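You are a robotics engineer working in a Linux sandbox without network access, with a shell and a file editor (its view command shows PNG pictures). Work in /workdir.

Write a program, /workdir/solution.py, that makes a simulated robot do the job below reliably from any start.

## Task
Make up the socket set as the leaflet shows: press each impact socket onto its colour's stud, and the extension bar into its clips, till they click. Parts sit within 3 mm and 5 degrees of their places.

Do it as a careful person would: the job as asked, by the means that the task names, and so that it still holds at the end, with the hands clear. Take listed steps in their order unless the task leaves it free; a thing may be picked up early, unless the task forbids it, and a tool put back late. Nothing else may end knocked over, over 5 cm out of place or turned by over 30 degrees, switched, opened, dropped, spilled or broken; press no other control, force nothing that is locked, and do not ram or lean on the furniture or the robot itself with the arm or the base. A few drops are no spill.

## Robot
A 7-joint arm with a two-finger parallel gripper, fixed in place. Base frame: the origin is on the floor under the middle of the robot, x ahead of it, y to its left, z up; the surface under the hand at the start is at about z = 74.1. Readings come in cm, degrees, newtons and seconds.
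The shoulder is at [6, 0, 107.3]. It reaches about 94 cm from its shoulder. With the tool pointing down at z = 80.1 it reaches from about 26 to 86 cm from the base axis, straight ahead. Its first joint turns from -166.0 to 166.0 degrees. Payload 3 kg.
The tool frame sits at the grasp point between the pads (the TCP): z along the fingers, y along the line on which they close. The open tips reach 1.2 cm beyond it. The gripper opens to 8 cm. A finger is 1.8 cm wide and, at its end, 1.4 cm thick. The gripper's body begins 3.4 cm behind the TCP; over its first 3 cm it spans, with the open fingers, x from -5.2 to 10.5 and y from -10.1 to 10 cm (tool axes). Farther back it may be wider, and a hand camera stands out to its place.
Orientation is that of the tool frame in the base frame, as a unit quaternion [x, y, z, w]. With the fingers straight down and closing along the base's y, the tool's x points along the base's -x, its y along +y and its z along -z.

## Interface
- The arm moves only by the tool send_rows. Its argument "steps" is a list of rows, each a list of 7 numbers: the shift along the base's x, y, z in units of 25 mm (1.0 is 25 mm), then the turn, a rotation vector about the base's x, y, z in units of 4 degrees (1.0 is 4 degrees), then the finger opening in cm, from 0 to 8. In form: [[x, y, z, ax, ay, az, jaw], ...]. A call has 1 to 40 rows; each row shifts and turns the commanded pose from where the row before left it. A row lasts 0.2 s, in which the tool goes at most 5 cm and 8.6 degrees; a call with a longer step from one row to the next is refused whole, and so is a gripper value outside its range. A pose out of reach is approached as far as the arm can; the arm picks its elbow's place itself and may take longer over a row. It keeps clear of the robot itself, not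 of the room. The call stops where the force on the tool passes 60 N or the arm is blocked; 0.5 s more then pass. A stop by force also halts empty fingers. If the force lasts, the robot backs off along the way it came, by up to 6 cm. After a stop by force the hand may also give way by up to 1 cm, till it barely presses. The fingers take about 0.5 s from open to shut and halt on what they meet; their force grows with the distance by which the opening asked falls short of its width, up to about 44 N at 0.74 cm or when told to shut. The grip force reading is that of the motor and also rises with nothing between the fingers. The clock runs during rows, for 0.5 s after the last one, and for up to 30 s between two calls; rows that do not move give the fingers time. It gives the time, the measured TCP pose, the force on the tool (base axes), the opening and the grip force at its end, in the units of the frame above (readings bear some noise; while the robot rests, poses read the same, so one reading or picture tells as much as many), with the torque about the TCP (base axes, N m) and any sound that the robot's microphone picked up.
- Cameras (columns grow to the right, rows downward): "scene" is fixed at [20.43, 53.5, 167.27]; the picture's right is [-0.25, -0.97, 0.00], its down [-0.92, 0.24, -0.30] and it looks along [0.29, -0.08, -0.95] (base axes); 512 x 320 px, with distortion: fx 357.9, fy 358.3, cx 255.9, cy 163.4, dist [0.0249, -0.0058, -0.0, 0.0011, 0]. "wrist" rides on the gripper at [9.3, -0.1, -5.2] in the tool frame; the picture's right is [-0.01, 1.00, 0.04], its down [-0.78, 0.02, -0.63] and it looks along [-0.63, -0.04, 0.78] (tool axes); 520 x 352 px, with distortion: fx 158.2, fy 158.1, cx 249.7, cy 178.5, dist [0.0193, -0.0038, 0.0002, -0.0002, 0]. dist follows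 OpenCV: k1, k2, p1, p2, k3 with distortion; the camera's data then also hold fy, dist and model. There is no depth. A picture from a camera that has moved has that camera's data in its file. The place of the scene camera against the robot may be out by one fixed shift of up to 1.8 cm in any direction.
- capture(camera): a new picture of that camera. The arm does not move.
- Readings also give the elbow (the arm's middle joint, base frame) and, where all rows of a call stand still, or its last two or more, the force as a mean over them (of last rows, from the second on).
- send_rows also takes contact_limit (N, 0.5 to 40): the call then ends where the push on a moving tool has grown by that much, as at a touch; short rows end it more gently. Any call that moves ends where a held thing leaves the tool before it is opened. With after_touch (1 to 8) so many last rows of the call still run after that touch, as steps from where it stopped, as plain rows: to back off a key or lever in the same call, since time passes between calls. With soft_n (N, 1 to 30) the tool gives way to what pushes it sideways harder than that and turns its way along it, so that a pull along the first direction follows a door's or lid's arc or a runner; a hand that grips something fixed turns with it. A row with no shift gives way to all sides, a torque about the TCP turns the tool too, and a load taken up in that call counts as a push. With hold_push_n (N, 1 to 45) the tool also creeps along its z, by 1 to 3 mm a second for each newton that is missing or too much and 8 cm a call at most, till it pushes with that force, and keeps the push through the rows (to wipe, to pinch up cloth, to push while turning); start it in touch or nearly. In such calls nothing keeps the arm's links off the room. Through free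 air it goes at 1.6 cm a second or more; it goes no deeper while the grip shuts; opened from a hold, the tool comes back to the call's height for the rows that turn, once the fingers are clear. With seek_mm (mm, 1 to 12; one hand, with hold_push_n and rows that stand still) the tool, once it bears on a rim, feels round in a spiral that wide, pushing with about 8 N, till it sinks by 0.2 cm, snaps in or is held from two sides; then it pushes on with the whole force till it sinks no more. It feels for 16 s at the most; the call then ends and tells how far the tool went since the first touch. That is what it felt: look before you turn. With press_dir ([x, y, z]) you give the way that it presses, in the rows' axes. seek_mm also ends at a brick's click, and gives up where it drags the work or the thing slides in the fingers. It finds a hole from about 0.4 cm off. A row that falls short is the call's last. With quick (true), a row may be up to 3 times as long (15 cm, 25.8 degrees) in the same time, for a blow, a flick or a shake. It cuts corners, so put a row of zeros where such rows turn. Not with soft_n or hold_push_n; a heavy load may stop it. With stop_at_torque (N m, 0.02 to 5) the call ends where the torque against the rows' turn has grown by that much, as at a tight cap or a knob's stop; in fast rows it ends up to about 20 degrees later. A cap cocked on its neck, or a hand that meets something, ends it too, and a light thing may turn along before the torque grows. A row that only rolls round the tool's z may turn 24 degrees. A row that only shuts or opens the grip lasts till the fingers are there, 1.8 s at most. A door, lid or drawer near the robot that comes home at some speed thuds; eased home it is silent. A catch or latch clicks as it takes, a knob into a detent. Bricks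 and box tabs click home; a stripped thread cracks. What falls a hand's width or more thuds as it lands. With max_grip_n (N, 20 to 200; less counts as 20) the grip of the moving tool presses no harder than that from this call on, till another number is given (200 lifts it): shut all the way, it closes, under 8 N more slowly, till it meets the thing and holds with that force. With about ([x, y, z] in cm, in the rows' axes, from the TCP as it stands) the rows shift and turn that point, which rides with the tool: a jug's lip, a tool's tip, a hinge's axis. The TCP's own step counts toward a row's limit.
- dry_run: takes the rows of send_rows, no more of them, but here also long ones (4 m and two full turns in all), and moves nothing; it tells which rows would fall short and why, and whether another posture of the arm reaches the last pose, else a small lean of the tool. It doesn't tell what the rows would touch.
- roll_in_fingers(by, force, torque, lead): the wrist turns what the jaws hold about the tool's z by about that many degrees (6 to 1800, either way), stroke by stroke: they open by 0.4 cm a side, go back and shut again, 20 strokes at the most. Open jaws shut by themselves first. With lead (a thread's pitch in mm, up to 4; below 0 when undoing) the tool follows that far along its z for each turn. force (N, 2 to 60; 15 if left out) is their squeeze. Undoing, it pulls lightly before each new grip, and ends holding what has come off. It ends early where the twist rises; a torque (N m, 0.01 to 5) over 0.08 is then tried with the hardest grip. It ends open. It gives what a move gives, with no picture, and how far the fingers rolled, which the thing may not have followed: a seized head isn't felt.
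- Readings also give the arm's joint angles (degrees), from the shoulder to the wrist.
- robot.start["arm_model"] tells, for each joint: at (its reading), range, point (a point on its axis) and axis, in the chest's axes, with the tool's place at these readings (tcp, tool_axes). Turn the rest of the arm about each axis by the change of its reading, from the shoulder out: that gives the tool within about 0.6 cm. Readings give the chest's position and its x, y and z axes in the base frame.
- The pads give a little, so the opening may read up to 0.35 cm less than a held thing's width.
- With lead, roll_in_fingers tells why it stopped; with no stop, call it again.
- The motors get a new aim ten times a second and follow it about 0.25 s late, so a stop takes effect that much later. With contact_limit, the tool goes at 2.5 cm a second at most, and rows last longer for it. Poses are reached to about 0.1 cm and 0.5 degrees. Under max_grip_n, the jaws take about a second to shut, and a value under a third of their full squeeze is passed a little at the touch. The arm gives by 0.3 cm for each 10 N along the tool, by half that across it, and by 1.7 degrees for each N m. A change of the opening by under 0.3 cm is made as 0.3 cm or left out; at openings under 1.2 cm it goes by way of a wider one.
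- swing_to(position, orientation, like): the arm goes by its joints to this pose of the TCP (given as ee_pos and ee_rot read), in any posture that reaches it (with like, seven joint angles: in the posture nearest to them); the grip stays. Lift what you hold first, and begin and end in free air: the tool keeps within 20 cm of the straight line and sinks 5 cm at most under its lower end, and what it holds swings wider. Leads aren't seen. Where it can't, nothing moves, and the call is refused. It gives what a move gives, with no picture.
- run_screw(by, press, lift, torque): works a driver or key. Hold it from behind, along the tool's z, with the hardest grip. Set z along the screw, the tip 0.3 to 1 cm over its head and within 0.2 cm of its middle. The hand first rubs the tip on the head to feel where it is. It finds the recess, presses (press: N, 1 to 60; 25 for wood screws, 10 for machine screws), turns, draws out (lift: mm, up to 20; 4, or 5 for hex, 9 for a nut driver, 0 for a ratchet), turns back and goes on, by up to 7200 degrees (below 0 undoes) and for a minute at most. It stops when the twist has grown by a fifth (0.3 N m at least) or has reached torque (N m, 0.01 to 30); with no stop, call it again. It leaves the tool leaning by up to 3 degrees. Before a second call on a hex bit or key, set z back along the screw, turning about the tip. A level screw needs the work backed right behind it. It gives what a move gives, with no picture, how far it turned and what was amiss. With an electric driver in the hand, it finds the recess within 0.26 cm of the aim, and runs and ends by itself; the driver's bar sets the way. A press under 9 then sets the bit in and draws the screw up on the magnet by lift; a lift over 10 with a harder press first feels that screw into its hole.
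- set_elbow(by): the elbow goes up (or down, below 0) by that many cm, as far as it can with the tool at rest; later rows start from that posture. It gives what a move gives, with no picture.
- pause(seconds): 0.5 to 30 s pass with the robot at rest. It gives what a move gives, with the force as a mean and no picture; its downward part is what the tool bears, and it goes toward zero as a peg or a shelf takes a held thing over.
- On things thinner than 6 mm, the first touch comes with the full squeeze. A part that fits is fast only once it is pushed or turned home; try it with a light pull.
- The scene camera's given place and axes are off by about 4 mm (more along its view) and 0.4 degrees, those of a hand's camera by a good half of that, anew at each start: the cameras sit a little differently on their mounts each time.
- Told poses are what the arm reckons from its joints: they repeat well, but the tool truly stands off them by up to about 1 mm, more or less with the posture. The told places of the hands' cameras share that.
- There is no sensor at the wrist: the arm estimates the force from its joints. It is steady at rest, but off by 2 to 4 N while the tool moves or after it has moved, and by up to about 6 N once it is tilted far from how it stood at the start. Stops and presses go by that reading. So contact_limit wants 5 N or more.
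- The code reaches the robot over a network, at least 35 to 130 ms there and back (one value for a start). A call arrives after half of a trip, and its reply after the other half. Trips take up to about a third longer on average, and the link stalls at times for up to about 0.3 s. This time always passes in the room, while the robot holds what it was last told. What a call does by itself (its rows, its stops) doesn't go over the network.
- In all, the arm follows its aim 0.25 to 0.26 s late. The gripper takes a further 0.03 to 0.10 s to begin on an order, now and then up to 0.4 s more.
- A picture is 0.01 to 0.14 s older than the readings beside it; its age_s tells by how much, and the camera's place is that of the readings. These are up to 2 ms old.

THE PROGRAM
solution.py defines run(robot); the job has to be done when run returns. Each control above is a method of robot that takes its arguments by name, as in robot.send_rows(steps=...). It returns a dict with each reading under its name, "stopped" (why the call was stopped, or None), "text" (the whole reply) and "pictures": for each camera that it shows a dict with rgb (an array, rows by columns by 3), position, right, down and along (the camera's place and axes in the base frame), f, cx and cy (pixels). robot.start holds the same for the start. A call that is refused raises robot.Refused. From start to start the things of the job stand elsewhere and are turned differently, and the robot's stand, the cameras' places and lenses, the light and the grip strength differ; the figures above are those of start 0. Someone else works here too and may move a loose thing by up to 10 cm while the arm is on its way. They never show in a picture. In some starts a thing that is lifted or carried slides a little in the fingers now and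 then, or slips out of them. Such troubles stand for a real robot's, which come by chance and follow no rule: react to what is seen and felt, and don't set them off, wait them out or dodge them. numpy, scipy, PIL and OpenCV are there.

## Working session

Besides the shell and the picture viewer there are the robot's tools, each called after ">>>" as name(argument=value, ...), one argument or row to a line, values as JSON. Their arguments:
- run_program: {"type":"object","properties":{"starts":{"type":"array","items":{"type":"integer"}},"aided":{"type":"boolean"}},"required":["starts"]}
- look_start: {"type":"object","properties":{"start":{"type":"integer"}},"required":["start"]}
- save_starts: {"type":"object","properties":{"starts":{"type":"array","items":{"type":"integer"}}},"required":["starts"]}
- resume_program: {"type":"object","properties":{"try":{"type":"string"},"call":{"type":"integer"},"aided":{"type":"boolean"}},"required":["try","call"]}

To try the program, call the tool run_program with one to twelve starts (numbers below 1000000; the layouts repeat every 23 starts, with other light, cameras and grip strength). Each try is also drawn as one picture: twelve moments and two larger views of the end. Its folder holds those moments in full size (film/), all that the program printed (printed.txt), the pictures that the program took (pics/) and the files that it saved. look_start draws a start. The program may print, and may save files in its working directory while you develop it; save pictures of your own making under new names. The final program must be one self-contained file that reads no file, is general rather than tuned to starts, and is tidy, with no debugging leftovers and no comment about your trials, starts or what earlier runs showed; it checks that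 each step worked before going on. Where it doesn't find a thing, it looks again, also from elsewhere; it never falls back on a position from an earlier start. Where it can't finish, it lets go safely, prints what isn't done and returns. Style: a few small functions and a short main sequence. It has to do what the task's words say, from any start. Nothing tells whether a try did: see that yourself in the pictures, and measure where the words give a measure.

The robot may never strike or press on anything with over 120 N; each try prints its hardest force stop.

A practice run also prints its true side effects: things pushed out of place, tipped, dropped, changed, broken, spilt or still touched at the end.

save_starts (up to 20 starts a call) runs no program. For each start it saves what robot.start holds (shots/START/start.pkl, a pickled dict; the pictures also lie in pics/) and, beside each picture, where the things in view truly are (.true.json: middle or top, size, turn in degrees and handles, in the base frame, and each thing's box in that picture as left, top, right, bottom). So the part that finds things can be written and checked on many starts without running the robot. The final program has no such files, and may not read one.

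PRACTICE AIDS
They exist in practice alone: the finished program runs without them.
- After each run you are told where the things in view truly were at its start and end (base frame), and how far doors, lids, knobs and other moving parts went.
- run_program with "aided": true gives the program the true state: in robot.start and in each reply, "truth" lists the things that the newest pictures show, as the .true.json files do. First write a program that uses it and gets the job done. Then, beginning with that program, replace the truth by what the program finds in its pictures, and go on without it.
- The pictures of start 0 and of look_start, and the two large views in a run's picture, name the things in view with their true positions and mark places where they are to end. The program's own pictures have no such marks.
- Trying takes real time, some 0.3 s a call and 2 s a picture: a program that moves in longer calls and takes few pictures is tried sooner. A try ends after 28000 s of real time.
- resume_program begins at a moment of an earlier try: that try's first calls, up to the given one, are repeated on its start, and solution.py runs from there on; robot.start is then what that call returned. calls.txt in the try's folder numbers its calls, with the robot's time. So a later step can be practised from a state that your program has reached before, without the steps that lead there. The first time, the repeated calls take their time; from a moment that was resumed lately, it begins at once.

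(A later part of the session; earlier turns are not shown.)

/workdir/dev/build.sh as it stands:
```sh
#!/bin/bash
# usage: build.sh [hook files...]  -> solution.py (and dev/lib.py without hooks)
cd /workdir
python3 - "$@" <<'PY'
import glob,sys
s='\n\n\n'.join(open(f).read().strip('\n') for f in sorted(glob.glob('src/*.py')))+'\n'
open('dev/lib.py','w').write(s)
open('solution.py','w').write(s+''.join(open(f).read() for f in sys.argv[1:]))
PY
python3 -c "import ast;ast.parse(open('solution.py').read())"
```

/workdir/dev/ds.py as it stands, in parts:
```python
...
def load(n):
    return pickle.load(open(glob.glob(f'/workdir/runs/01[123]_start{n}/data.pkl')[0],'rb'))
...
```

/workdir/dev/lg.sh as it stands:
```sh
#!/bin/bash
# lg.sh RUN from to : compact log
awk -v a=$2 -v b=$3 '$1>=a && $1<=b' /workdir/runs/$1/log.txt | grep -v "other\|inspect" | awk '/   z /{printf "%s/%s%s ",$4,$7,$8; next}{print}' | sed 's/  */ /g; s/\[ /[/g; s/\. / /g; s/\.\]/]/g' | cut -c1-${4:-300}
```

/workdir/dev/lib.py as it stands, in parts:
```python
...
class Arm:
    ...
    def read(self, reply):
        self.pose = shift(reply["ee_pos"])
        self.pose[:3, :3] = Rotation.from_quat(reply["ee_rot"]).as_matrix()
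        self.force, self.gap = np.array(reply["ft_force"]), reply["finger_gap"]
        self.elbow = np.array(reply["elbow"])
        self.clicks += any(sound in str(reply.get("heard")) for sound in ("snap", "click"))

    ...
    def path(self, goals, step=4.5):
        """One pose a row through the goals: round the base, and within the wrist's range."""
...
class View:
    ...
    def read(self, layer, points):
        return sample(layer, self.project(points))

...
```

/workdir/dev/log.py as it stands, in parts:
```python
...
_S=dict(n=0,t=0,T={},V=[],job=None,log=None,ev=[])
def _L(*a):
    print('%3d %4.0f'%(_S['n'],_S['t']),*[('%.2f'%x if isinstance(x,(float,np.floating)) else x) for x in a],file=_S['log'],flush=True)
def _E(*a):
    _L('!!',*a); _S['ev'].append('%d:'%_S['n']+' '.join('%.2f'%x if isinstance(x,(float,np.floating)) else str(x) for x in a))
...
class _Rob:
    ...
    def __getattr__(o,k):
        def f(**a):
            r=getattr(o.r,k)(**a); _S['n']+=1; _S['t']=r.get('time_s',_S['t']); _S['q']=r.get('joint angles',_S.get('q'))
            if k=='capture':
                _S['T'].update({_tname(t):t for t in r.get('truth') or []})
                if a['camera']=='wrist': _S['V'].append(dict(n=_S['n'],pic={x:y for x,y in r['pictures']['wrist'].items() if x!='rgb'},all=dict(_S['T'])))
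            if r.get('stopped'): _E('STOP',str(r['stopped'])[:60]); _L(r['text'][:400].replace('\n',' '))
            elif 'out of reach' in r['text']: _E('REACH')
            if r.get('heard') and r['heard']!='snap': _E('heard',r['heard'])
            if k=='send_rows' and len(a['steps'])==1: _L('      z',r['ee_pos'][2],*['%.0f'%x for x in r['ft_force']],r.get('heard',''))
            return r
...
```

```bash
cd /workdir; python3 - <<'E'
import re
s=open('dev/log.py').read()
s=s.replace("elif 'out of reach' in r['text']: _E('REACH')","elif 'out of reach' in r['text']: _E('REACH'); _L('   R',len(a.get('steps',[])),[l for l in r['text'].split('\\n') if 'reach' in l],np.array(_S['q']).round())")
s=s.replace("            if r.get('heard') and","            if k=='set_elbow': _L('   elbow',np.array(_S['q']).round())\n            if r.get('heard') and")
open('dev/log.py','w').write(s)
E
dev/build.sh dev/log.py; dev/lg.sh 018_start14 305 400 200
```

```text
78.00/0 307 442 pressed [50.24 67.55 78.5 0.04 -0.45 12.48]
307 442 FITTED 15 mm socket 8.80
309 444 look [69 60 85 -0 -0 -0] [86 28 -17 117 13 36 -9] gap 7.99
309 444 id 21 1 0.37 [28.1 56.4 76.2] ax[0.97 -0.26 -0.05] err[0.01 0.14 -0.18] tilt 90
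311 450 !! REACH
312 450 look [70 61 85 0 -0 -91] [75 28 -6 114 4 37 88] gap 7.99
312 450 id 21 2 0.54 [28.1 56.3 76.4] ax[0.96 -0.29 -0.01] err[-0 0.01 0.01] tilt 90
312 450 grasp 21 2.04 jaw 4.66 [67.4 60.6 77 45.5 4.8 -84 ] grip [0.44 -0 1.29] [-0.71 -0 -0.71] spot [9.2 52.8 73.82] 0.66
315 456 look [67 61 82 45 5 -84] [44 42 15 102 39 60 45] gap 4.70
315 456 pre 0.94 [-0.04 0.01 -0.03] [28.1 56.3 76.4] ax[0.96 -0.29 -0.01] err[-0 0.01 0.01] tilt 90
318 461 picked gap 3.07 of 3.06
320 469 !! REACH
321 469 look [86 52 84 6 -40 7] [106 20 -16 131 150 13 -149] gap 3.07
322 470 hand 0.96 [0.07 0.01 0.06] ang 4.56 roll 4.10 [9.2 52.8 82.7] ax[-0.01 0.16 0.99] err[0 -0.07 -0.06] tilt 4
77.60/-5 77.47/-4 77.29/-4 77.24/-2 77.23/3 331 481 set down [86.5 52.43 77.35 2.5 -39.48 3.43]
332 484 !! REACH
333 484 look [87 52 84 1 -10 1] [75 35 16 104 164 -33 -167] gap 7.99
333 484 id 21 1 0.65 [9.2 52.8 75.8] ax[-0 0.01 1 ] err[-0 -0.08 -0 ] tilt 0
334 485 !! REACH
335 485 look [87 52 84 0 -10 9] [75 35 17 104 162 -33 -174] gap 7.99
335 485 id 21 2 0.66 [9.2 52.8 75.8] ax[-0 0.01 1 ] err[-0.01 -0.07 -0 ] tilt 0
335 485 grasp 21 0.09 jaw 4.66 [86.6 52.9 77 -0.2 0.3 3.7] grip [-0 0 1.22] [-0 -0 -1] spot [9.2 52.8 73.82] 0.23
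336 488 !! REACH
337 488 look [87 52 84 0 -10 8] [75 36 17 104 162 -33 -173] gap 4.70
337 488 pre 0.88 [0.03 -0.02 -0.02] [9.2 52.8 75.8] ax[-0 0.01 1 ] err[-0.01 -0.07 -0 ] tilt 0
337 488 !! nopick 21
339 490 look [87 51 86 0 -20 -0] [78 25 13 115 163 -21 -164] gap 7.99
339 490 id 21 1 0.81 [9.2 52.8 75.8] ax[0 0.01 1 ] err[-0 -0.05 -0.05] tilt 0
341 494 look [88 50 84 -0 -20 -92] [78 27 18 118 148 -19 -56] gap 7.99
341 494 id 21 2 0.73 [9.2 52.8 75.8] ax[0 0 1] err[-0 -0.06 -0.03] tilt 0
341 494 grasp 21 0.14 jaw 4.66 [86.5 52.9 77 0.3 0.2 -87.5] grip [0 0 1.22] [0 0 -1] spot [9.2 52.8 73.82] 0.37
342 498 !! REACH
343 498 look [87 52 84 -0 -10 -89] [77 35 14 104 164 -33 -77] gap 4.70
343 498 pre 0.88 [0.01 -0.01 0.01] [9.2 52.8 75.8] ax[0 0 1] err[-0 -0.06 -0.03] tilt 0
343 498 !! nopick 21
345 500 look [88 50 84 -0 -20 -92] [80 26 13 117 156 -18 -64] gap 7.99
345 500 id 21 1 0.74 [9.2 52.8 75.8] ax[0.01 0.01 1 ] err[-0.03 -0.09 -0.02] tilt 0
347 504 look [87 51 86 -0 -20 0] [57 29 42 121 124 -26 -126] gap 7.99
347 504 id 21 2 0.72 [9.2 52.8 75.8] ax[0 0.01 1 ] err[-0.02 -0.08 -0.02] tilt 0
347 504 grasp 21 0.33 jaw 4.66 [86.6 52.9 77 0.1 0.5 63.1] grip [0 0 1.22] [-0 0 -1] spot [9.2 52.8 73.82] 0.64
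348 508 !! REACH
349 508 look [87 52 84 0 -11 31] [76 35 15 104 164 -32 -197] gap 4.70
349 508 pre 0.93 [0.02 0.02 0.02] [9.2 52.8 75.8] ax[0 0.01 1 ] err[-0.02 -0.08 -0.02] tilt 0
349 508 !! nopick 21
351 511 look [87 51 86 -0 -20 -1] [77 26 15 115 159 -21 -158] gap 7.99
351 511 id 21 1 0.80 [9.2 52.8 75.8] ax[0 0.01 1 ] err[0.01 -0.06 0 ] tilt 0
353 515 look [85 50 84 1 -20 92] [55 30 43 126 113 -23 -205] gap 7.99
353 515 id 21 2 0.81 [9.2 52.8 75.8] ax[0 0.01 1 ] err[0.02 -0.11 0.02] tilt 0
353 515 grasp 21 0.31 jaw 4.66 [86.5 52.9 77 -0 0.5 138.4] grip [0 -0 1.22] [-0 0 -1] spot [9.2 52.8 73.82] 0.28
354 518 !! REACH
355 518 look [85 50 84 0 -18 97] [44 38 56 125 106 -33 -208] gap 4.70
355 518 pre 0.92 [-0.01 0.02 0 ] [9.2 52.8 75.8] ax[0 0.01 1 ] err[0.02 -0.11 0.02] tilt 0
355 518 !! nopick 21
357 522 !! REACH
358 522 look [88 50 86 -0 -20 44] [62 27 38 122 128 -24 -172] gap 7.99
358 522 id 21 1 0.86 [9.2 52.8 75.8] ax[-0 0 1] err[-0.02 -0.07 -0.03] tilt 0
360 528 look [88 50 84 -1 -20 -92] [78 27 17 118 149 -19 -56] gap 7.99
360 528 id 21 2 0.81 [9.2 52.8 75.8] ax[0 0 1] err[-0.01 -0.07 -0.01] tilt 0
360 528 grasp 21 1.67 jaw 4.66 [86.6 52.9 77 0.1 0.2 -41.9] grip [0 0 1.22] [-0 0 -1] spot [9.2 52.8 73.82] 0.70
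361 532 !! REACH
362 532 look [87 52 84 0 -10 -66] [77 35 14 104 165 -32 -101] gap 4.70
362 532 pre 0.91 [0.03 -0.01 -0.01] [9.2 52.8 75.8] ax[0 0 1] err[-0.01 -0.07 -0.01] tilt 0
362 532 !! nopick 21
364 534 look [86 51 86 0 -20 -44] [68 26 25 118 146 -22 -102] gap 7.99
364 534 id 21 1 0.79 [9.2 52.9 75.8] ax[0.01 0 1 ] err[-0.01 -0.04 -0.03] tilt 0
366 540 !! REACH
367 540 look [85 50 84 1 -20 92] [51 31 47 127 108 -24 -202] gap 7.99
367 540 id 21 2 0.80 [9.2 52.8 75.8] ax[0 0 1] err[-0.01 -0.07 -0.01] tilt 0
367 540 grasp 21 1.27 jaw 4.66 [86.6 52.9 77 0.2 0.1 183.4] grip [0 0 1.22] [-0 0 -1] spot [9.2 52.8 73.82] 0.69
368 544 !! REACH
369 544 look [85 50 84 1 -19 101] [43 39 57 127 102 -32 -209] gap 4.70
369 544 pre 0.94 [0.02 0.02 0.01] [9.2 52.8 75.8] ax[0 0 1] err[-0.01 -0.07 -0.01] tilt 0
369 544 !! nopick 21
371 548 look [87 51 86 -0 -20 -0] [60 28 38 120 129 -25 -130] gap 7.99
371 548 id 21 1 0.76 [9.2 52.9 75.7] ax[0 0.01 1 ] err[0.01 -0.01 -0.07] tilt 0
373 553 !! REACH
374 553 look [85 50 84 0 -20 91] [52 32 47 127 108 -25 -200] gap 7.99
374 553 id 21 2 0.79 [9.2 52.8 75.8] ax[-0 0.01 1 ] err[0.01 -0.07 -0.01] tilt 0
374 553 grasp 21 4.11 jaw 4.66 [86.5 52.9 77 -0 0.5 93.8] grip [0 0 1.22] [-0 -0 -1] spot [9.2 52.8 73.82] 0.86
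375 557 !! REACH
376 557 look [85 50 84 0 -17 92] [47 38 53 122 112 -33 -209] gap 4.70
376 557 pre 0.93 [-0.03 -0.02 -0.01] [9.2 52.8 75.8] ax[-0 0.01 1 ] err[0.01 -0.07 -0.01] tilt 0
376 557 !! nopick 21
378 560 look [88 50 86 -0 -20 43] [58 29 43 123 121 -25 -165] gap 7.99
378 560 id 21 1 0.87 [9.2 52.8 75.8] ax[-0.01 0.01 1 ] err[-0.02 -0.06 -0.02] tilt 0
380 565 look [88 50 84 -0 -20 -92] [76 27 21 119 143 -19 -50] gap 7.99
380 565 id 21 2 0.79 [9.2 52.8 75.8] ax[0 0 1] err[-0.02 -0.07 0 ] tilt 0
380 565 grasp 21 6.99 jaw 4.66 [86.6 52.9 77 0 0.2 18.7] grip [0 0 1.22] [0 0 -1] spot [9.2 52.8 73.82] 1.10
381 570 !! REACH
382 570 look [87 52 84 -0 -10 -36] [78 35 14 104 164 -33 -130] gap 4.70
382 570 pre 0.96 [-0.01 0.04 -0.02] [9.2 52.8 75.8] ax[0 0 1] err[-0.02 -0.07 0 ] tilt 0
382 570 !! nopick 21
384 573 look [87 51 86 -0 -20 -0] [67 26 28 118 141 -23 -141] gap 7.99
384 573 id 21 1 0.83 [9.2 52.9 75.7] ax[-0 0.01 1 ] err[-0.01 -0.04 -0.05] tilt 0
386 577 look [85 50 84 1 -20 91] [53 30 44 127 110 -23 -202] gap 7.99
386 577 id 21 2 0.83 [9.2 52.8 75.8] ax[-0 0 1] err[-0.01 -0.07 -0.01] tilt 0
386 577 grasp 21 7.40 jaw 4.66 [86.6 52.9 77 -0 0.3 -102 ] grip [-0 -0 1.22] [-0 -0 -1] spot [9.2 52.8 73.82] 1.17
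387 583 !! REACH
388 583 look [86 51 84 0 -9 -13] [75 36 16 104 164 -33 -153] gap 4.70
388 583 pre 0.91 [0.05 0.01 -0.02] [9.2 52.8 75.8] ax[-0 0 1] err[-0.01 -0.07 -0.01] tilt 0
388 583 !! nopick 21
389 585 !! REACH
389 585 cpu 74.85
```

>>> run_program(
  starts=[14],
  aided=true,
)

```text
start 14: the program ran to its end; ended at 776 s after 535 calls; force stops 0; side effects: none; picture: runs/019_start14/film.png
truly, at the start (base frame, cm): socket holder middle [56.0, 46.3, 75.7], turned -42.0 degrees; fifteen-millimetre impact socket middle [55.7, 64.0, 75.2], turned 5.0 degrees; seventeen-millimetre impact socket middle [44.9, 39.3, 75.2], turned -153.0 degrees; nineteen-millimetre impact socket middle [64.0, 14.0, 76.2], turned 140.0 degrees; twenty-one-millimetre impact socket middle [28.1, 56.3, 76.4], turned 73.0 degrees; twenty-two-millimetre impact socket middle [68.0, 15.1, 76.7], turned 22.0 degrees; twenty-four-millimetre impact socket middle [64.0, 56.3, 75.9], turned -134.0 degrees; twenty-seven-millimetre impact socket middle [60.0, 22.9, 76.8], turned -97.0 degrees; thirty-millimetre impact socket middle [32.4, 68.4, 76.8], turned 85.0 degrees; long extension bar middle [39.9, 65.3, 75.8], turned 51.0 degrees; socket set parts board middle [67.1, 24.3, 74.4], turned 138.0 degrees
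truly, at the end (base frame, cm): socket holder middle [56.0, 46.2, 75.7], turned -42.0 degrees; fifteen-millimetre impact socket middle [49.1, 51.8, 77.3], turned -42.0 degrees; seventeen-millimetre impact socket middle [53.5, 47.9, 77.2], turned 138.0 degrees; nineteen-millimetre impact socket middle [57.9, 44.0, 77.2], turned -132.0 degrees; twenty-one-millimetre impact socket middle [62.2, 40.0, 77.2], turned -131.0 degrees; twenty-two-millimetre impact socket middle [53.1, 56.1, 77.2], turned 46.0 degrees; twenty-four-millimetre impact socket middle [57.4, 52.2, 77.3], turned -133.0 degrees; twenty-seven-millimetre impact socket middle [61.8, 48.3, 77.3], turned -42.0 degrees; thirty-millimetre impact socket middle [66.1, 44.4, 77.3], turned 47.0 degrees; long extension bar middle [52.0, 41.8, 76.9], turned -42.0 degrees; socket set parts board middle [67.1, 24.3, 74.4], turned 138.0 degrees; socket set parts board middle [35.1, 62.8, 75.1], turned 127.0 degrees
All eight sockets and the extension bar have clicked home.
['23:REACH', '63:REACH', '64:REACH', '100:REACH', '119:wiggle', '155:wiggle', '170:REACH', '181:REACH', '182:REACH', '183:REACH', '187:REACH', '188:REACH', '189:REACH', '198:REACH']
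```

```bash
cd /workdir; grep -E "   R |elbow" runs/019_start14/log.txt | cut -c1-420 | sed 's/  */ /g' | head -40
```

```text
 23 32 R 0 ['out of reach, approached as far as the arm can: row 1'] [ 29. 35. 16. 103. -13. 44. -162.]
 23 32 elbow [ 29. 35. 16. 103. -13. 44. -162.]
 63 94 R 0 ['out of reach, approached as far as the arm can: row 1'] [ 41. 35. -28. 108. 23. 43. 31.]
 63 94 elbow [ 41. 35. -28. 108. 23. 43. 31.]
 64 95 R 0 ['out of reach, approached as far as the arm can: row 1'] [ 32. 32. -18. 109. 15. 41. 36.]
 64 95 elbow [ 32. 32. -18. 109. 15. 41. 36.]
100 140 R 0 ['out of reach, approached as far as the arm can: row 1'] [ 51. 38. 16. 106. -26. 18. -73.]
100 140 elbow [ 51. 38. 16. 106. -26. 18. -73.]
170 232 R 0 ['out of reach, approached as far as the arm can: row 1'] [ 18. 25. 25. 125. -19. 33. -123.]
170 232 elbow [ 18. 25. 25. 125. -19. 33. -123.]
181 255 R 0 ['out of reach, approached as far as the arm can: row 1'] [ 16. 47. 71. 140. -120. 57. 118.]
181 255 elbow [ 16. 47. 71. 140. -120. 57. 118.]
182 256 R 0 ['out of reach, approached as far as the arm can: row 1'] [ 16. 47. 71. 140. -120. 57. 118.]
182 256 elbow [ 16. 47. 71. 140. -120. 57. 118.]
183 257 R 0 ['out of reach, approached as far as the arm can: row 1'] [ 16. 47. 71. 140. -120. 57. 118.]
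183 257 elbow [ 16. 47. 71. 140. -120. 57. 118.]
187 261 R 0 ['out of reach, approached as far as the arm can: row 1'] [ 16. 45. 69. 141. -126. 53. 118.]
187 261 elbow [ 16. 45. 69. 141. -126. 53. 118.]
188 262 R 0 ['out of reach, approached as far as the arm can: row 1'] [ 16. 45. 69. 141. -126. 53. 118.]
188 262 elbow [ 16. 45. 69. 141. -126. 53. 118.]
189 262 R 0 ['out of reach, approached as far as the arm can: row 1'] [ 16. 45. 69. 141. -126. 53. 118.]
189 262 elbow [ 16. 45. 69. 141. -126. 53. 118.]
198 277 R 0 ['out of reach, approached as far as the arm can: row 1'] [ 48. 21. 37. 134. -24. 31. 17.]
198 277 elbow [ 48. 21. 37. 134. -24. 31. 17.]
199 278 R 0 ['out of reach, approached as far as the arm can: row 1'] [ 59. 19. 26. 135. -16. 30. 12.]
199 278 elbow [ 59. 19. 26. 135. -16. 30. 12.]
202 283 R 0 ['out of reach, approached as far as the arm can: row 1'] [ 52. 21. 31. 133. -21. 31. -77.]
202 283 elbow [ 52. 21. 31. 133. -21. 31. -77.]
261 372 R 0 ['out of reach, approached as far as the arm can: row 1'] [ 40. 38. 27. 143. -46. -32. -194.]
261 372 elbow [ 40. 38. 27. 143. -46. -32. -194.]
262 373 R 0 ['out of reach, approached as far as the arm can: row 1'] [ 40. 38. 27. 143. -46. -32. -194.]
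262 373 elbow [ 40. 38. 27. 143. -46. -32. -194.]
263 374 R 0 ['out of reach, approached as far as the arm can: row 1'] [ 40. 38. 27. 143. -46. -32. -194.]
263 374 elbow [ 40. 38. 27. 143. -46. -32. -194.]
266 379 R 13 ['out of reach, approached as far as the arm can: row 12 (row 12: joint 6, 7 at its end (1 is at the shoulder); short by 0.5 cm and 1.0 degrees)'] [ 39. 50. 28. 140. -36. -33. -210.]
269 384 R 0 ['out of reach, approached as far as the arm can: row 1'] [ 56. 24. 28. 128. -21. 32. -165.]
269 384 elbow [ 56. 24. 28. 128. -21. 32. -165.]
295 425 R 0 ['out of reach, approached as far as the arm can: row 1'] [ 36. 39. 32. 145. -40. -30. -201.]
295 425 elbow [ 36. 39. 32. 145. -40. -30. -201.]
296 426 R 0 ['out of reach, approached as far as the arm can: row 1'] [ 36. 39. 32. 145. -40. -30. -201.]
```

```bash
cd /workdir; python3 - <<'E'
import pickle
s=pickle.load(open('shots/0/start.pkl','rb'))
print(s['arm_model'])
print(s['joint angles'], s['chest position'], s['chest axes'], s['elbow'])
E
```

```text
{'at': [37.86, -18.09, 1.92, 140.12, 0.68, 57.97, 39.34], 'range': [[-164.0, 164.0], [-99.0, 99.0], [-164.0, 164.0], [6.0, 174.0], [-164.0, 164.0], [-33.0, 179.0], [-209.0, 119.0]], 'point': [[6.0, 0.0, 0.0], [6.0, 0.0, 0.0], [-1.75, -6.02, 30.04], [4.27, -0.99, 32.6], [32.78, 22.48, 19.22], [32.78, 22.48, 19.22], [39.59, 28.05, 8.51]], 'axis': [[0.0, 0.0, 1.0], [-0.6137, 0.7895, 0.0], [-0.2451, -0.1905, 0.9506], [-0.6384, 0.7696, -0.0104], [0.6559, 0.5369, -0.5306], [-0.6336, 0.7737, -0.0003], [0.0, -0.0004, -1.0]], 'slides': [False, False, False, False, False, False, False], 'tcp': [39.59, 28.04, -1.49], 'tool_axes': [[-1.0, 0.0005, 0.0], [0.0005, 1.0, -0.0004], [0.0, -0.0004, -1.0]]}
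[37.9, -18.1, 1.9, 140.1, 0.7, 58.0, 39.3] [0.01, -0.0, 107.3] [[1.0, -0.0004, 0.0], [0.0004, 1.0, 0.0], [0.0, 0.0, 1.0]] [4.3, -1.0, 139.91]
```

```bash
cd /workdir; dev/lg.sh 018_start8 166 262 190 | grep -v "REACH\| id \|holder"
```

```text
75.21/3 75.21/5 169 260 set down [58.45 53.06 75.07 1.2 -1.95 -58.69]
171 261 look [59 53 83 -0 -0 -46] [57 21 2 131 -2 28 47] gap 7.99
173 265 look [58 52 83 -0 0 45] [40 21 17 132 -13 28 -36] gap 7.99
173 265 grasp 17 1.61 jaw 4.09 [57.4 52.2 75.1 24.3 -38.4 212.3] grip [0.42 0 1.27] [-0.71 -0 -0.71] spot [34 45.2 73.08] 0.62
179 278 look [57 52 80 24 -38 212] [11 44 28 142 -38 -32 -204] gap 4.09
179 278 pre 1.00 [0.01 0.08 -0.02] [34.1 45.2 74.5] ax[-0.01 -1 -0.01] err[0.14 -0.14 -0.02] tilt 90
181 282 !! nopick 17
184 286 look [58 54 83 0 0 180] [34 24 22 129 -17 30 -169] gap 7.99
186 290 look [57 53 83 0 -0 91] [51 21 6 132 -4 28 -88] gap 7.99
186 290 grasp 17 1.01 jaw 4.09 [58.1 53.2 75 0.4 -0.8 30.1] grip [-0 0 0.6] [1 0 -0] spot [34 45.2 73.08] 0.62
189 296 look [58 53 80 0 -1 30] [63 26 -4 130 6 23 -34] gap 4.09
189 296 pre 0.87 [-0.01 -0.01 0.01] [34.1 45.2 74.4] ax[-0.03 -1 -0.02] err[0.11 -0.08 -0.08] tilt 90
190 300 !! STOP stopped in row 12: the force on the tool changed by as much 
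190 300 time_s: 299.6 ee_pos: [34.15, 45.28, 76.22] ee_rot: [-0.695, 0.719, 0.001, 0.008] ft_force: [1.1, 1.1, 2.4] torque: [-0.35, 0.25, 0.0] finger_gap: 4.09 grasp_force: 0.1 joint angles:
191 301 !! nopick 17
193 303 look [58 52 83 0 0 46] [59 20 -1 133 1 28 -47] gap 7.99
195 307 look [57 54 83 -0 0 136] [42 22 14 130 -12 29 -127] gap 7.99
195 307 grasp 17 9.98 jaw 4.09 [57.4 52.2 75.1 25.9 -42.8 211.2] grip [0.31 0 1.3 ] [-0.64 -0 -0.77] spot [34 45.2 73.08] 0.63
201 319 look [57 52 80 26 -43 211] [-21 69 58 124 -158 6 -106] gap 4.09
201 319 pre 0.99 [-0.07 0.08 -0.03] [34.2 45.2 74.5] ax[-0.02 -1 -0 ] err[0.16 -0.11 -0.04] tilt 90
204 325 !! STOP stopped in row 3: the held thing left the tool; the commande
204 325 time_s: 325.1 ee_pos: [34.14, 43.96, 77.09] ee_rot: [0.648, 0.631, 0.306, -0.297] ft_force: [-0.6, 1.0, 2.8] torque: [-0.18, 0.09, 0.09] finger_gap: 0.0 grasp_force: 24.8 joint angle
206 328 !! nopick 17
209 332 look [58 54 83 0 0 180] [29 25 28 128 -22 31 -165] gap 7.99
211 336 look [56 51 83 0 0 91] [44 19 12 134 -8 27 -85] gap 7.99
211 336 grasp 17 2.75 jaw 5.40 [57.9 52.8 75 0.4 -0.7 119.5] grip [0 -0 0.65] [0 1 -0] spot [34 45.2 73.08] 4.09
214 345 look [58 53 80 1 -1 119] [42 26 14 131 -15 23 -109] gap 5.40
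214 345 pre 0.99 [0.03 0.05 -0.01] [34.1 44.8 74.4] ax[-0.05 -1 -0.01] err[0.07 -0.04 -0.01] tilt 90
217 352 picked gap 3.80 of 3.78
219 353 look [58 53 82 -0 0 122] [40 24 17 130 -15 28 -111] gap 3.80
220 354 hand 0.97 [0.02 0.01 -0.06] ang 1.21 roll 3.88 [34 45.2 81.4] ax[-0.02 -1 -0 ] err[0.13 -0.1 -0.03] tilt 89
75.13/1 75.01/1 74.99/3 74.99/7 228 365 set down [58.22 53.18 74.92 -0.25 0.41 122.9 ]
230 366 look [57 53 83 -0 0 136] [36 23 20 130 -16 30 -124] gap 7.99
232 370 look [58 52 83 -0 -0 45] [54 20 4 133 -3 27 -43] gap 7.99
232 370 grasp 17 1.83 jaw 4.09 [57.5 52.2 75 24.7 -37.9 213.2] grip [0.42 0 1.27] [-0.71 -0 -0.71] spot [34 45.2 73.08] 0.48
238 382 look [57 52 79 25 -38 213] [14 44 26 141 -42 -33 -200] gap 4.09
238 382 pre 1.00 [-0.05 0.04 0.01] [34 45.2 74.4] ax[0.01 -1 -0 ] err[0.1 -0.12 -0.02] tilt 90
241 389 picked gap 2.47 of 2.49
246 402 look [58 53 83 19 -29 32] [19 31 22 137 -65 -19 13] gap 2.45
247 403 hand 1.00 [-0.21 -0.03 0.09] ang 3.39 roll -1.58 [34 45.4 82.2] ax[-0.01 0.23 0.97] err[0.1 0.07 -0.02] tilt 10
76.59/3 76.45/3 76.34/3 76.31/6 76.31/10 256 414 set down [57.8 52.6 76.34 21.62 -31.63 33.35]
260 419 look [59 52 84 0 -0 -0] [36 21 21 132 -15 29 11] gap 7.96
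```

View /workdir/runs/018_start8/film.png

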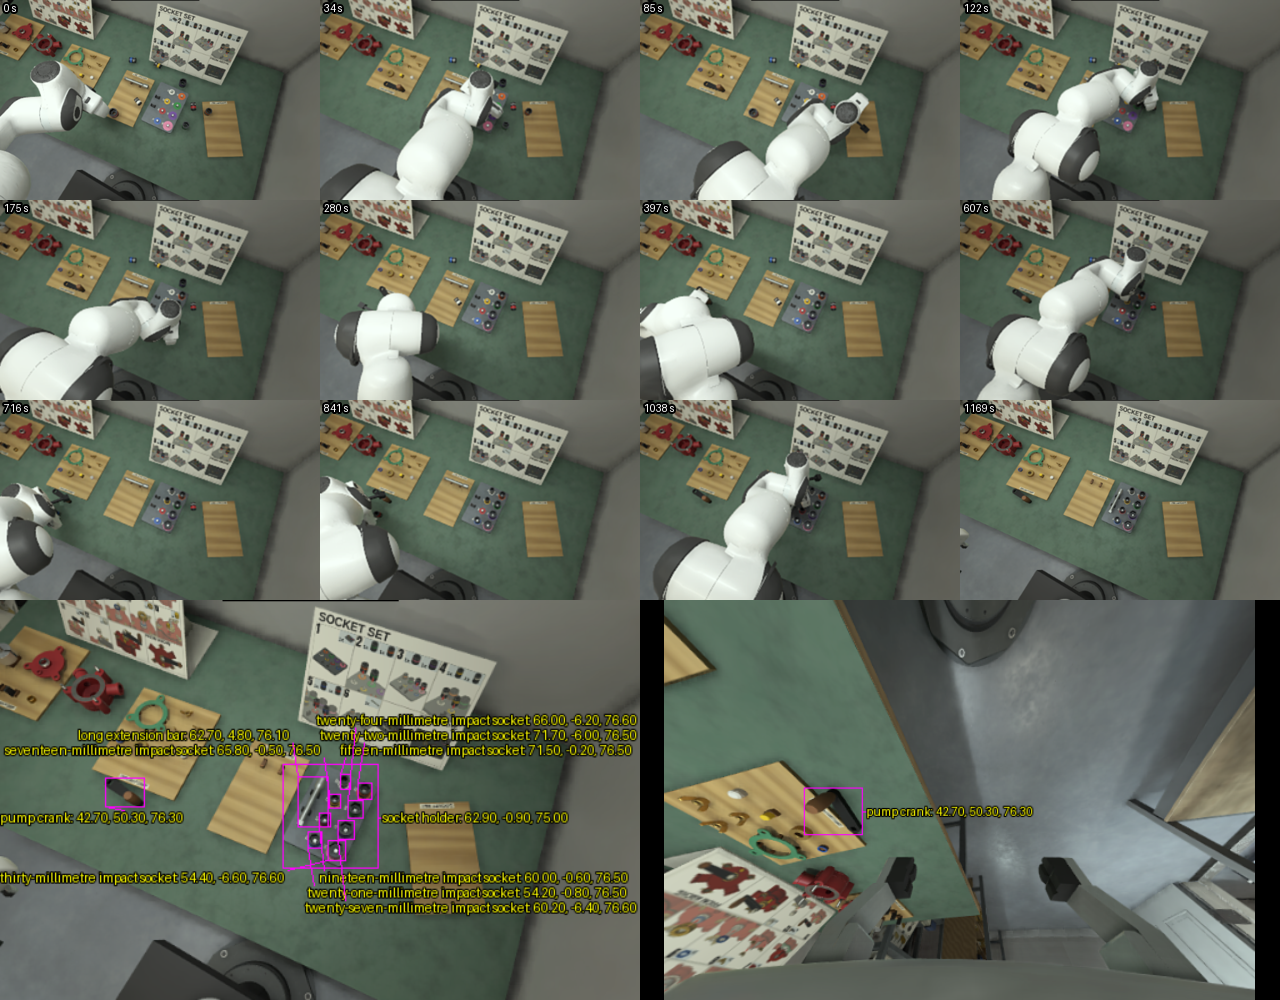

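```bash
cd /workdir; python3 - <<'E'
import json,glob,collections
N=collections.defaultdict(list)
for n in range(23):
    for f in glob.glob(f'shots/{n}/pics/*.true.json'):
        for t in json.load(open(f))['things']:
            if 'impact' not in t['name']: N[t['name']].append((n,t['size']))
for k,v in N.items(): print(k,len(v),v[:2])
E
rm -f v/a.png; python3 - <<'E'
import sys; sys.path.insert(0,'/workdir/dev')
import cv2,numpy as np
ims=[cv2.resize(cv2.imread(f'/workdir/shots/{n}/pics/000_scene.png'),(384,240),interpolation=cv2.INTER_AREA) for n in range(23)]
for n,i in enumerate(ims): cv2.putText(i,str(n),(5,230),0,.7,(0,255,255),2)
ims.append(ims[0]*0)
cv2.imwrite('/workdir/v/a.png',np.vstack([np.hstack(ims[i:i+4]) for i in range(0,24,4)]))
E
```

```text
socket holder 46 [(0, [22.5, 16.0, 3.4]), (0, [22.5, 16.0, 3.4])]
long extension bar 46 [(0, [13.4, 2.3, 2.3]), (0, [13.4, 2.3, 2.3])]
socket set parts board 40 [(0, [16.2, 26.7, 2.2]), (0, [16.2, 26.7, 2.2])]
pump crank 10 [(8, [12.7, 2.9, 6.3]), (8, [12.7, 2.9, 6.3])]
shaft cap 6 [(8, [1.9, 1.9, 1.4]), (8, [1.9, 1.9, 1.4])]
priming stopper 8 [(8, [1.6, 1.6, 1.8]), (8, [1.6, 1.6, 1.8])]
wing nut 8 [(8, [3.6, 1.6, 2.0]), (8, [3.6, 1.6, 2.0])]
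leaflet 2 [(17, [41.1, 18.9, 26.0]), (17, [41.1, 18.9, 26.0])]
```

View /workdir/v/a.png

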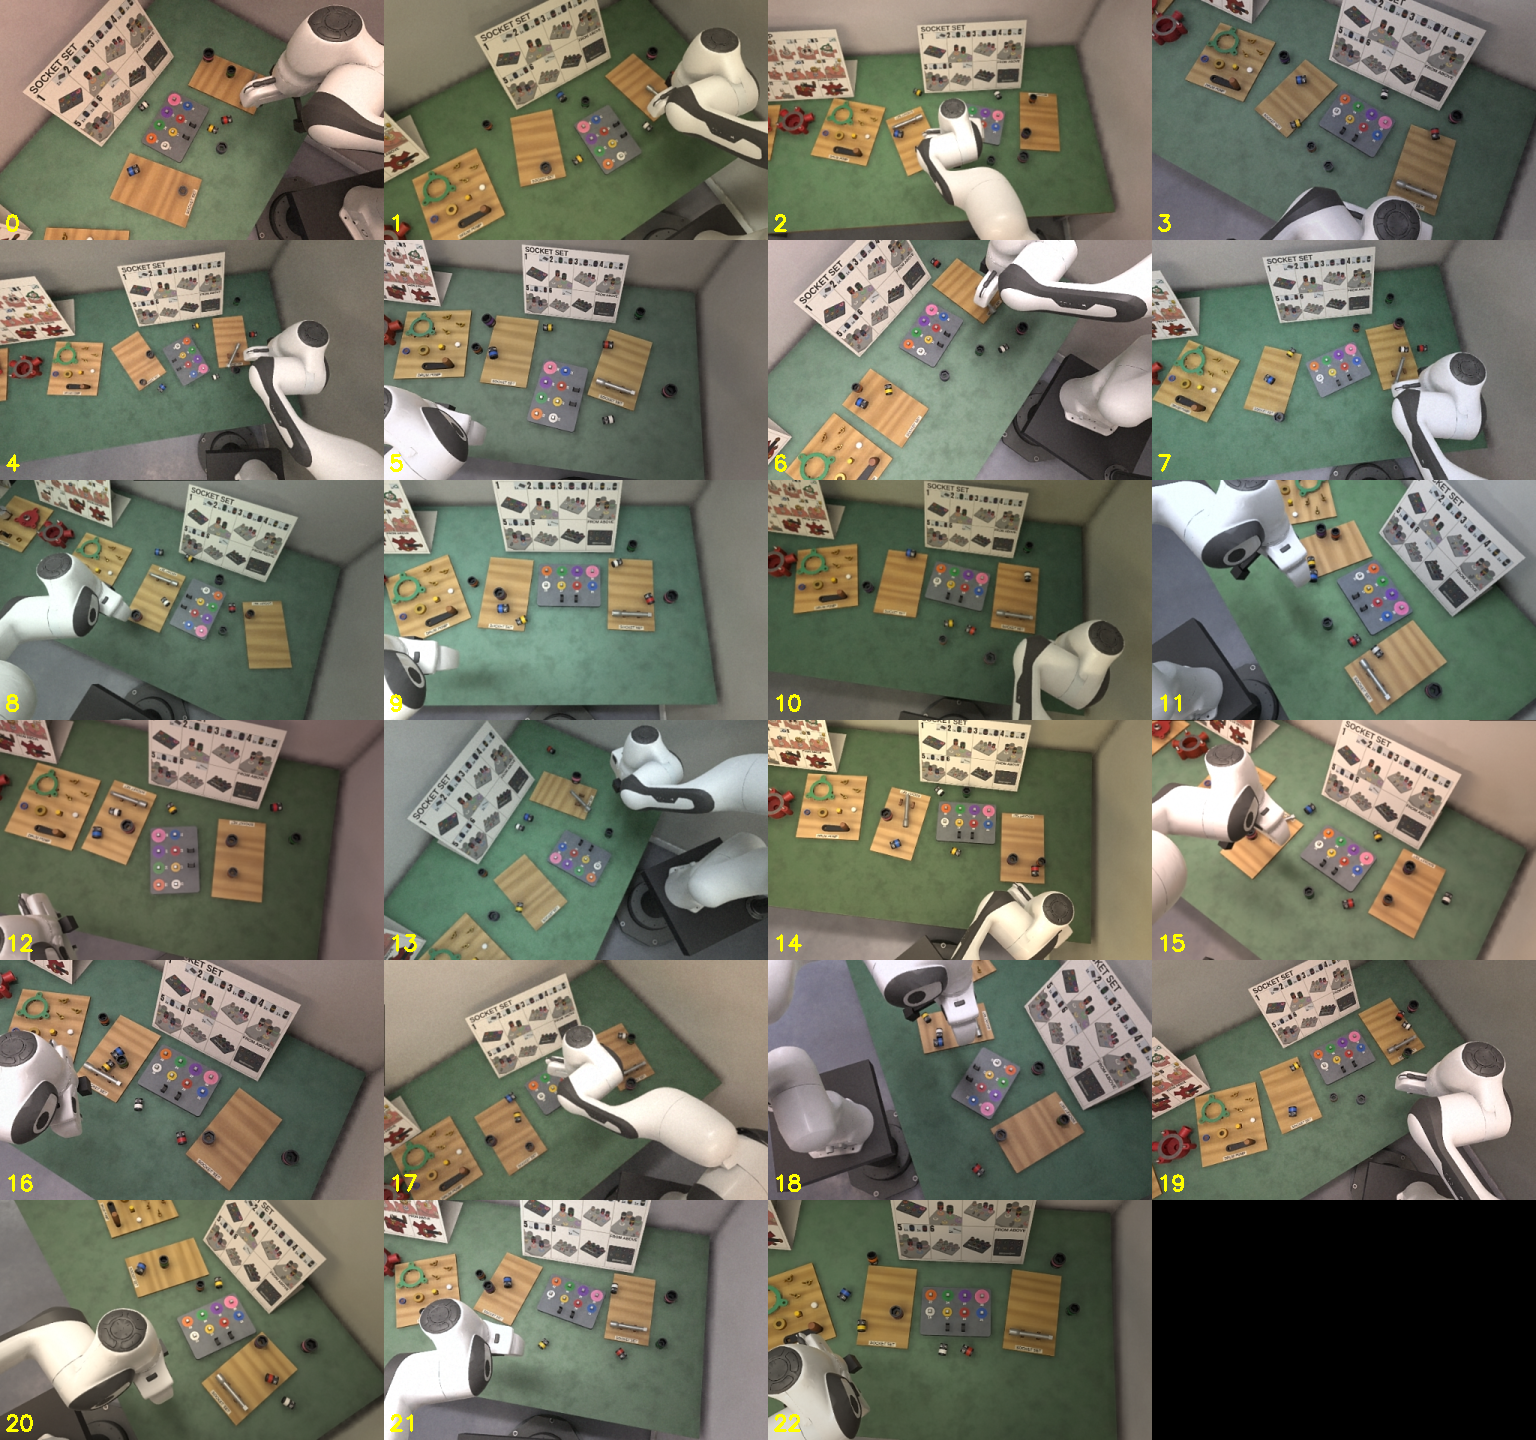

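```bash
cd /workdir; dev/lg.sh 018_start8 550 588 210 | grep -v "REACH"; echo; grep -A1 "force on the tool changed" runs/018_start*/log.txt | grep time_s | cut -c1-200; echo; dev/lg.sh 018_start0 244 270 190 | grep -v "REACH\|look"
```

```text
552 886 look [17 65 81 2 10 78] [18 43 -2 93 4 54 -81] gap 3.22
552 886 pre 0.99 [-0.03 0.05 -0.03] [67.2 19 75.6] ax[-0.09 1 -0.01] err[0 -0.09 -0.11] tilt 10
555 892 picked gap 1.53 of 1.59
557 896 look [5 57 82 -0 0 177] [-8 28 12 122 -11 31 -170] gap 1.53
558 897 hand 0.72 [-0.02 0 -0.02] ang 0.27 roll -2.34 [62.7 4.7 81.3] ax[-1 -0.03 0.01] err[-0.03 -0.08 -0.01] tilt 3
558 897 hand 0.48 [-0.24 -0.23 0.27] ang 19.42 roll -0.37 [62.4 4.9 81 ] ax[-0.94 -0.02 0.34] err[-0.26 0.15 -0.3 ] tilt 3
558 897 hand 0.50 [0.24 0.12 0.56] ang 22.42 roll -25.51 [62.9 4.6 80.7] ax[-0.93 -0.01 -0.38] err[0.23 -0.19 -0.59] tilt 3
558 897 hand 0.73 [0.01 0 -0.07] ang 0.37 roll 1.87 [62.7 4.7 81.3] ax[-1 -0.04 0 ] err[0 -0.08 0.04] tilt 3
558 897 hand 0.38 [-0.67 -0.09 1.44] ang 18.84 roll 4.57 [62 4.8 79.8] ax[-0.94 -0.06 0.32] err[-0.69 -0.01 -1.46] tilt 3
558 897 hand 0.54 [0.25 -0.08 1.3 ] ang 20.90 roll -13.65 [62.9 4.8 80 ] ax[-0.94 -0.01 -0.35] err[0.23 0.01 -1.33] tilt 3
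558 897 hand 0.54 [0.08 -0.09 0.6 ] ang 7.97 roll -14.11 [62.8 4.8 80.7] ax[-0.99 -0.02 -0.13] err[0.06 0.01 -0.63] tilt 3
558 897 hand 0.43 [-0.68 -0.11 1.54] ang 17.80 roll 2.46 [62 4.8 79.7] ax[-0.95 -0.06 0.31] err[-0.7 0.01 -1.57] tilt 3
558 897 hand 0.53 [0.28 -0.08 1.36] ang 21.67 roll -12.91 [63 4.8 79.9] ax[-0.93 -0.01 -0.36] err[0.26 0.01 -1.39] tilt 3
558 897 holder 0.89 [-0.07 0.05] yaw -178.02 [-0.08 -0.1 ] -178.00
558 897 holder 0.92 [-0.07 0.05] yaw -178.03 [-0.08 -0.1 ] -178.00
78.12/-1 77.94/-0 77.61/-1 77.38/-1 77.14/0 76.94/0 76.77/0 76.78/8 76.78/12 76.78/10 76.78/16 76.77/22 76.76/30 76.74/33 76.67/44 76.57/40 76.49/46 76.41/42 76.30/54 76.29/9 76.31/5 583 922 pressed [4.82 57.06
585 924 look [4 60 85 0 -0 181] [-9 29 13 116 -11 36 -174] gap 7.99
585 924 id ex 1 0.01 [63.7 0.3 76.2] ax[-0.69 -0.72 -0.06] err[0.97 -4.53 0.14] tilt 11
587 927 look [4 60 84 0 0 136] [-2 27 6 117 -4 36 -133] gap 7.99
587 927 id ex 2 0.00 [59.6 -3.1 77.1] ax[1 0.09 0.02] err[-3.11 -7.92 1.01] tilt 11
587 927 id ex 1 0.00 [66.4 8 74.5] ax[-0.99 -0.16 -0.02] err[3.69 3.19 -1.62] tilt 11
587 927 !! miss ex

runs/018_start4/log.txt-507  822 time_s: 822.5 ee_pos: [62.02, 5.32, 76.61] ee_rot: [0.969, -0.245, 0.026, 0.004] ft_force: [0.4, 0.7, 0.3] torque: [-0.26, -0.02, 0.17] finger_gap: 3.12 grasp_force: 0
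runs/018_start8/log.txt-190  300 time_s: 299.6 ee_pos: [34.15, 45.28, 76.22] ee_rot: [-0.695, 0.719, 0.001, 0.008] ft_force: [1.1, 1.1, 2.4] torque: [-0.35, 0.25, 0.0] finger_gap: 4.09 grasp_force: 0.
runs/018_start8/log.txt-305  487 time_s: 487.3 ee_pos: [34.04, 45.28, 76.17] ee_rot: [-0.705, 0.709, -0.001, 0.008] ft_force: [-0.4, 0.4, 5.0] torque: [-0.31, -0.29, 0.15] finger_gap: 2.41 grasp_force
runs/018_start8/log.txt-329  528 time_s: 528.4 ee_pos: [34.08, 45.29, 75.99] ee_rot: [-0.704, 0.71, 0.005, 0.014] ft_force: [0.3, 0.4, 2.3] torque: [-0.05, 0.2, -0.1] finger_gap: 4.07 grasp_force: 0.1

245 381 id 15 1 0.37 [58.8 63.2 75.2] ax[0.5 -0.87 -0.01] err[0.01 -0.05 -0.05] tilt 90
248 389 id 15 2 0.35 [58.8 63.1 75.3] ax[0.5 -0.87 -0.01] err[0.02 -0.08 0.01] tilt 90
248 389 !! nograsp 15
248 389 !! nopick 15
250 392 id 15 1 0.75 [58.9 63.1 75.2] ax[0.51 -0.86 -0.02] err[0.09 -0.08 -0.09] tilt 90
252 399 id 15 2 0.43 [58.8 63.1 75.3] ax[0.49 -0.87 -0.01] err[0.02 -0.08 0.01] tilt 90
252 399 !! nograsp 15
252 399 !! nopick 15
254 402 id 15 1 0.39 [58.8 63.2 75.3] ax[0.49 -0.87 -0.01] err[0.01 -0.04 -0.05] tilt 90
256 409 id 15 2 0.37 [58.8 63.1 75.3] ax[0.5 -0.87 -0.01] err[0.01 -0.08 0.02] tilt 90
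256 409 !! nograsp 15
256 409 !! nopick 15
258 412 id 15 1 0.77 [58.9 63.1 75.2] ax[0.51 -0.86 -0.02] err[0.09 -0.06 -0.08] tilt 90
260 419 id 15 2 0.42 [58.8 63.1 75.3] ax[0.5 -0.87 -0.01] err[0.04 -0.07 -0.01] tilt 90
260 419 !! nograsp 15
260 419 !! nopick 15
262 423 id 15 1 0.39 [58.8 63.2 75.3] ax[0.49 -0.87 -0.01] err[0.01 -0.03 -0.04] tilt 90
264 430 id 15 2 0.36 [58.8 63.1 75.3] ax[0.49 -0.87 -0.01] err[0.02 -0.09 0.05] tilt 90
264 430 grasp 15 8.16 jaw 5.20 [50.2 81.8 76 -3 -9.5 -20.7] grip [-0.38 0 0.73] [0 -1 -0] spot [3.2 62 74.09] 0.80
267 437 pre 0.89 [-0.02 -0.01 -0.02] [58.8 63.1 75.3] ax[0.49 -0.87 -0.01] err[0.02 -0.09 0.05] tilt 90
270 443 picked gap 3.59 of 3.63
```

```bash
cd /workdir; for r in 016_start18 018_start0 018_start4 018_start5 018_start12 019_start14; do echo "== $r"; n=$(grep -n "hand" runs/$r/log.txt | tail -1 | awk '{print $1}' | cut -d: -f2); dev/lg.sh $r $n 999 330 | grep -v "REACH\|holder\|elbow\| R 0\|cpu" | awk '/hand/{if(h++)next}{print}'; done; dev/lg.sh 018_start4 498 520 200 | grep -v "REACH\|look"
```

```text
== 016_start18
549 790 hand 0.74 [-0.14 -0.02 -0.11] ang 0.92 roll -2.56 [49.5 3.1 82.9] ax[-0.78 -0.63 -0.02] err[-0.18 -0.02 0.13] tilt 7
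79.27/-1.1-0.8] 79.00/0.3] 78.72/-0.61.2] 78.43/0.5-0.1] 78.13/0.2] 77.94/3.2] 77.94/-2.510.5] 77.92/12.5] 77.92/17.4] 77.91/18.2]snap 77.93/11] 77.93/4.5] 565 806 pressed [4.57 44.02 77.95 -8.39 -5.1 215.56]
565 806 FITTED extension bar 4.39
== 018_start0
475 768 hand 0.85 [0.07 0.02 0 ] ang 0.88 roll 4.71 [47.5 47.6 82.2] ax[0.74 -0.68 0.02] err[-0.02 -0.06 0.01] tilt 5
79.04/-2 78.78/-3 78.47/-3 78.30/-2 78.01/-3 77.77/-3 77.61/-2 77.61/4 77.61/5 77.60/10 77.60/15 77.60/19 77.59/27snap 77.58/7 77.58/1 494 789 pressed [49 63.19 77.65 0.99 4.68 -91.97]
494 789 FITTED extension bar 3.08
== 018_start4
546 889 hand 0.88 [0.02 0 -0.23] ang 1.71 roll 2.05 [58.3 34.4 81.9] ax[-0.89 -0.45 0.03] err[0.03 0.05 0.16] tilt 3
77.85/-3 77.58/-2 77.34/-2 77.04/-3 76.81/-2 76.63/-1snap 556 901 pressed [33.33 62.75 76.5 -7.77 -0.95 174.64]
556 901 FITTED extension bar 10.00
== 018_start5
424 639 hand 0.78 [-0.02 0.01 -0.05] ang 0.69 roll -2.79 [53.7 10.3 82 ] ax[1 -0.09 0 ] err[0.06 -0.12 -0.04] tilt 2
78.95/-2 78.73/-2 78.48/-2 78.25/-2 77.99/-3 77.77/-1 77.51/-3 77.44/4snap 436 652 pressed [12.14 48.5 77.46 2.7 -0.72 -16.02]
436 652 FITTED extension bar 3.14
== 018_start12
473 778 hand 0.94 [-0.01 0.05 -0.13] ang 1.17 roll -9.69 [41.1 49.4 83 ] ax[0.49 0.87 0.02] err[0.01 0.04 0.08] tilt 20
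79.73/-4 79.49/-4 79.27/-5 78.98/-5 78.80/-5 78.52/-6 78.32/-3 78.31/2 78.32/5snap 78.32/-1 487 793 pressed [54.44 60.47 78.23 4.41 -18.5 5.44]
487 793 FITTED extension bar 3.09
== 019_start14
520 757 hand 0.83 [0.01 0.04 -0.03] ang 0.68 roll -20.68 [52 41.8 82.9] ax[0.75 -0.66 -0.01] err[0.03 0.04 -0.04] tilt 4
79.00/-3 78.77/-4 78.45/-4 78.23/-5 77.97/-4 77.78/-3 77.51/-5 77.49/1 77.51/3snap 77.51/-2 534 773 pressed [42.43 62.12 77.54 -0.64 -0.43 -84.33]
534 773 FITTED extension bar 3.39
499 806 id ex 1 0.21 [61.5 5.7 74.6] ax[-0.88 0.48 -0.04] err[-0.29 0.2 -0.39] tilt 11
501 809 id ex 2 0.11 [61.8 5.4 75 ] ax[-0.88 0.47 -0.05] err[0.02 -0.06 -0.03] tilt 11
503 814 id ex 2 0.16 [61.8 5.4 75 ] ax[-0.88 0.48 -0.05] err[0.03 -0.05 -0.03] tilt 11
503 814 grasp ex 32.56 jaw 3.12 [5.5 56.2 75.6 -1.5 -2.2 146.1] grip [-0.2 0 0.65] [-1 -0 -0] spot [34.8 46.4 73.19] 0.52
506 819 pre 0.80 [-0.11 0.06 -0.03] [61.8 5.4 75 ] ax[-0.88 0.48 -0.05] err[0.03 -0.05 -0.03] tilt 11
507 822 !! STOP stopped in row 13: the force on the tool changed by as much 
507 822 time_s: 822.5 ee_pos: [62.02, 5.32, 76.61] ee_rot: [0.969, -0.245, 0.026, 0.004] ft_force: [0.4, 0.7, 0.3] torque: [-0.26, -0.02, 0.17] finger_gap: 3.12 grasp_force: 0.1 joint angles: [12.0, 3
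508 824 !! nopick ex
510 826 id ex 1 0.07 [61.7 5.6 74.6] ax[-0.88 0.47 -0.01] err[-0.19 0.13 -0.4 ] tilt 11
512 829 id ex 2 0.14 [61.9 5.4 75.1] ax[-0.88 0.47 -0.06] err[-0.03 -0.07 0.06] tilt 11
512 829 grasp ex 9.90 jaw 3.12 [8 52.8 75.5 -1.9 -2.6 143.8] grip [4 0 0.65] [-1 -0 -0] spot [34.8 46.4 73.19] 0.27
515 833 pre 0.87 [0.23 -0.09 -0.06] [61.9 5.4 75.1] ax[-0.88 0.47 -0.06] err[-0.03 -0.07 0.06] tilt 11
518 839 picked gap 1.44 of 1.52
```

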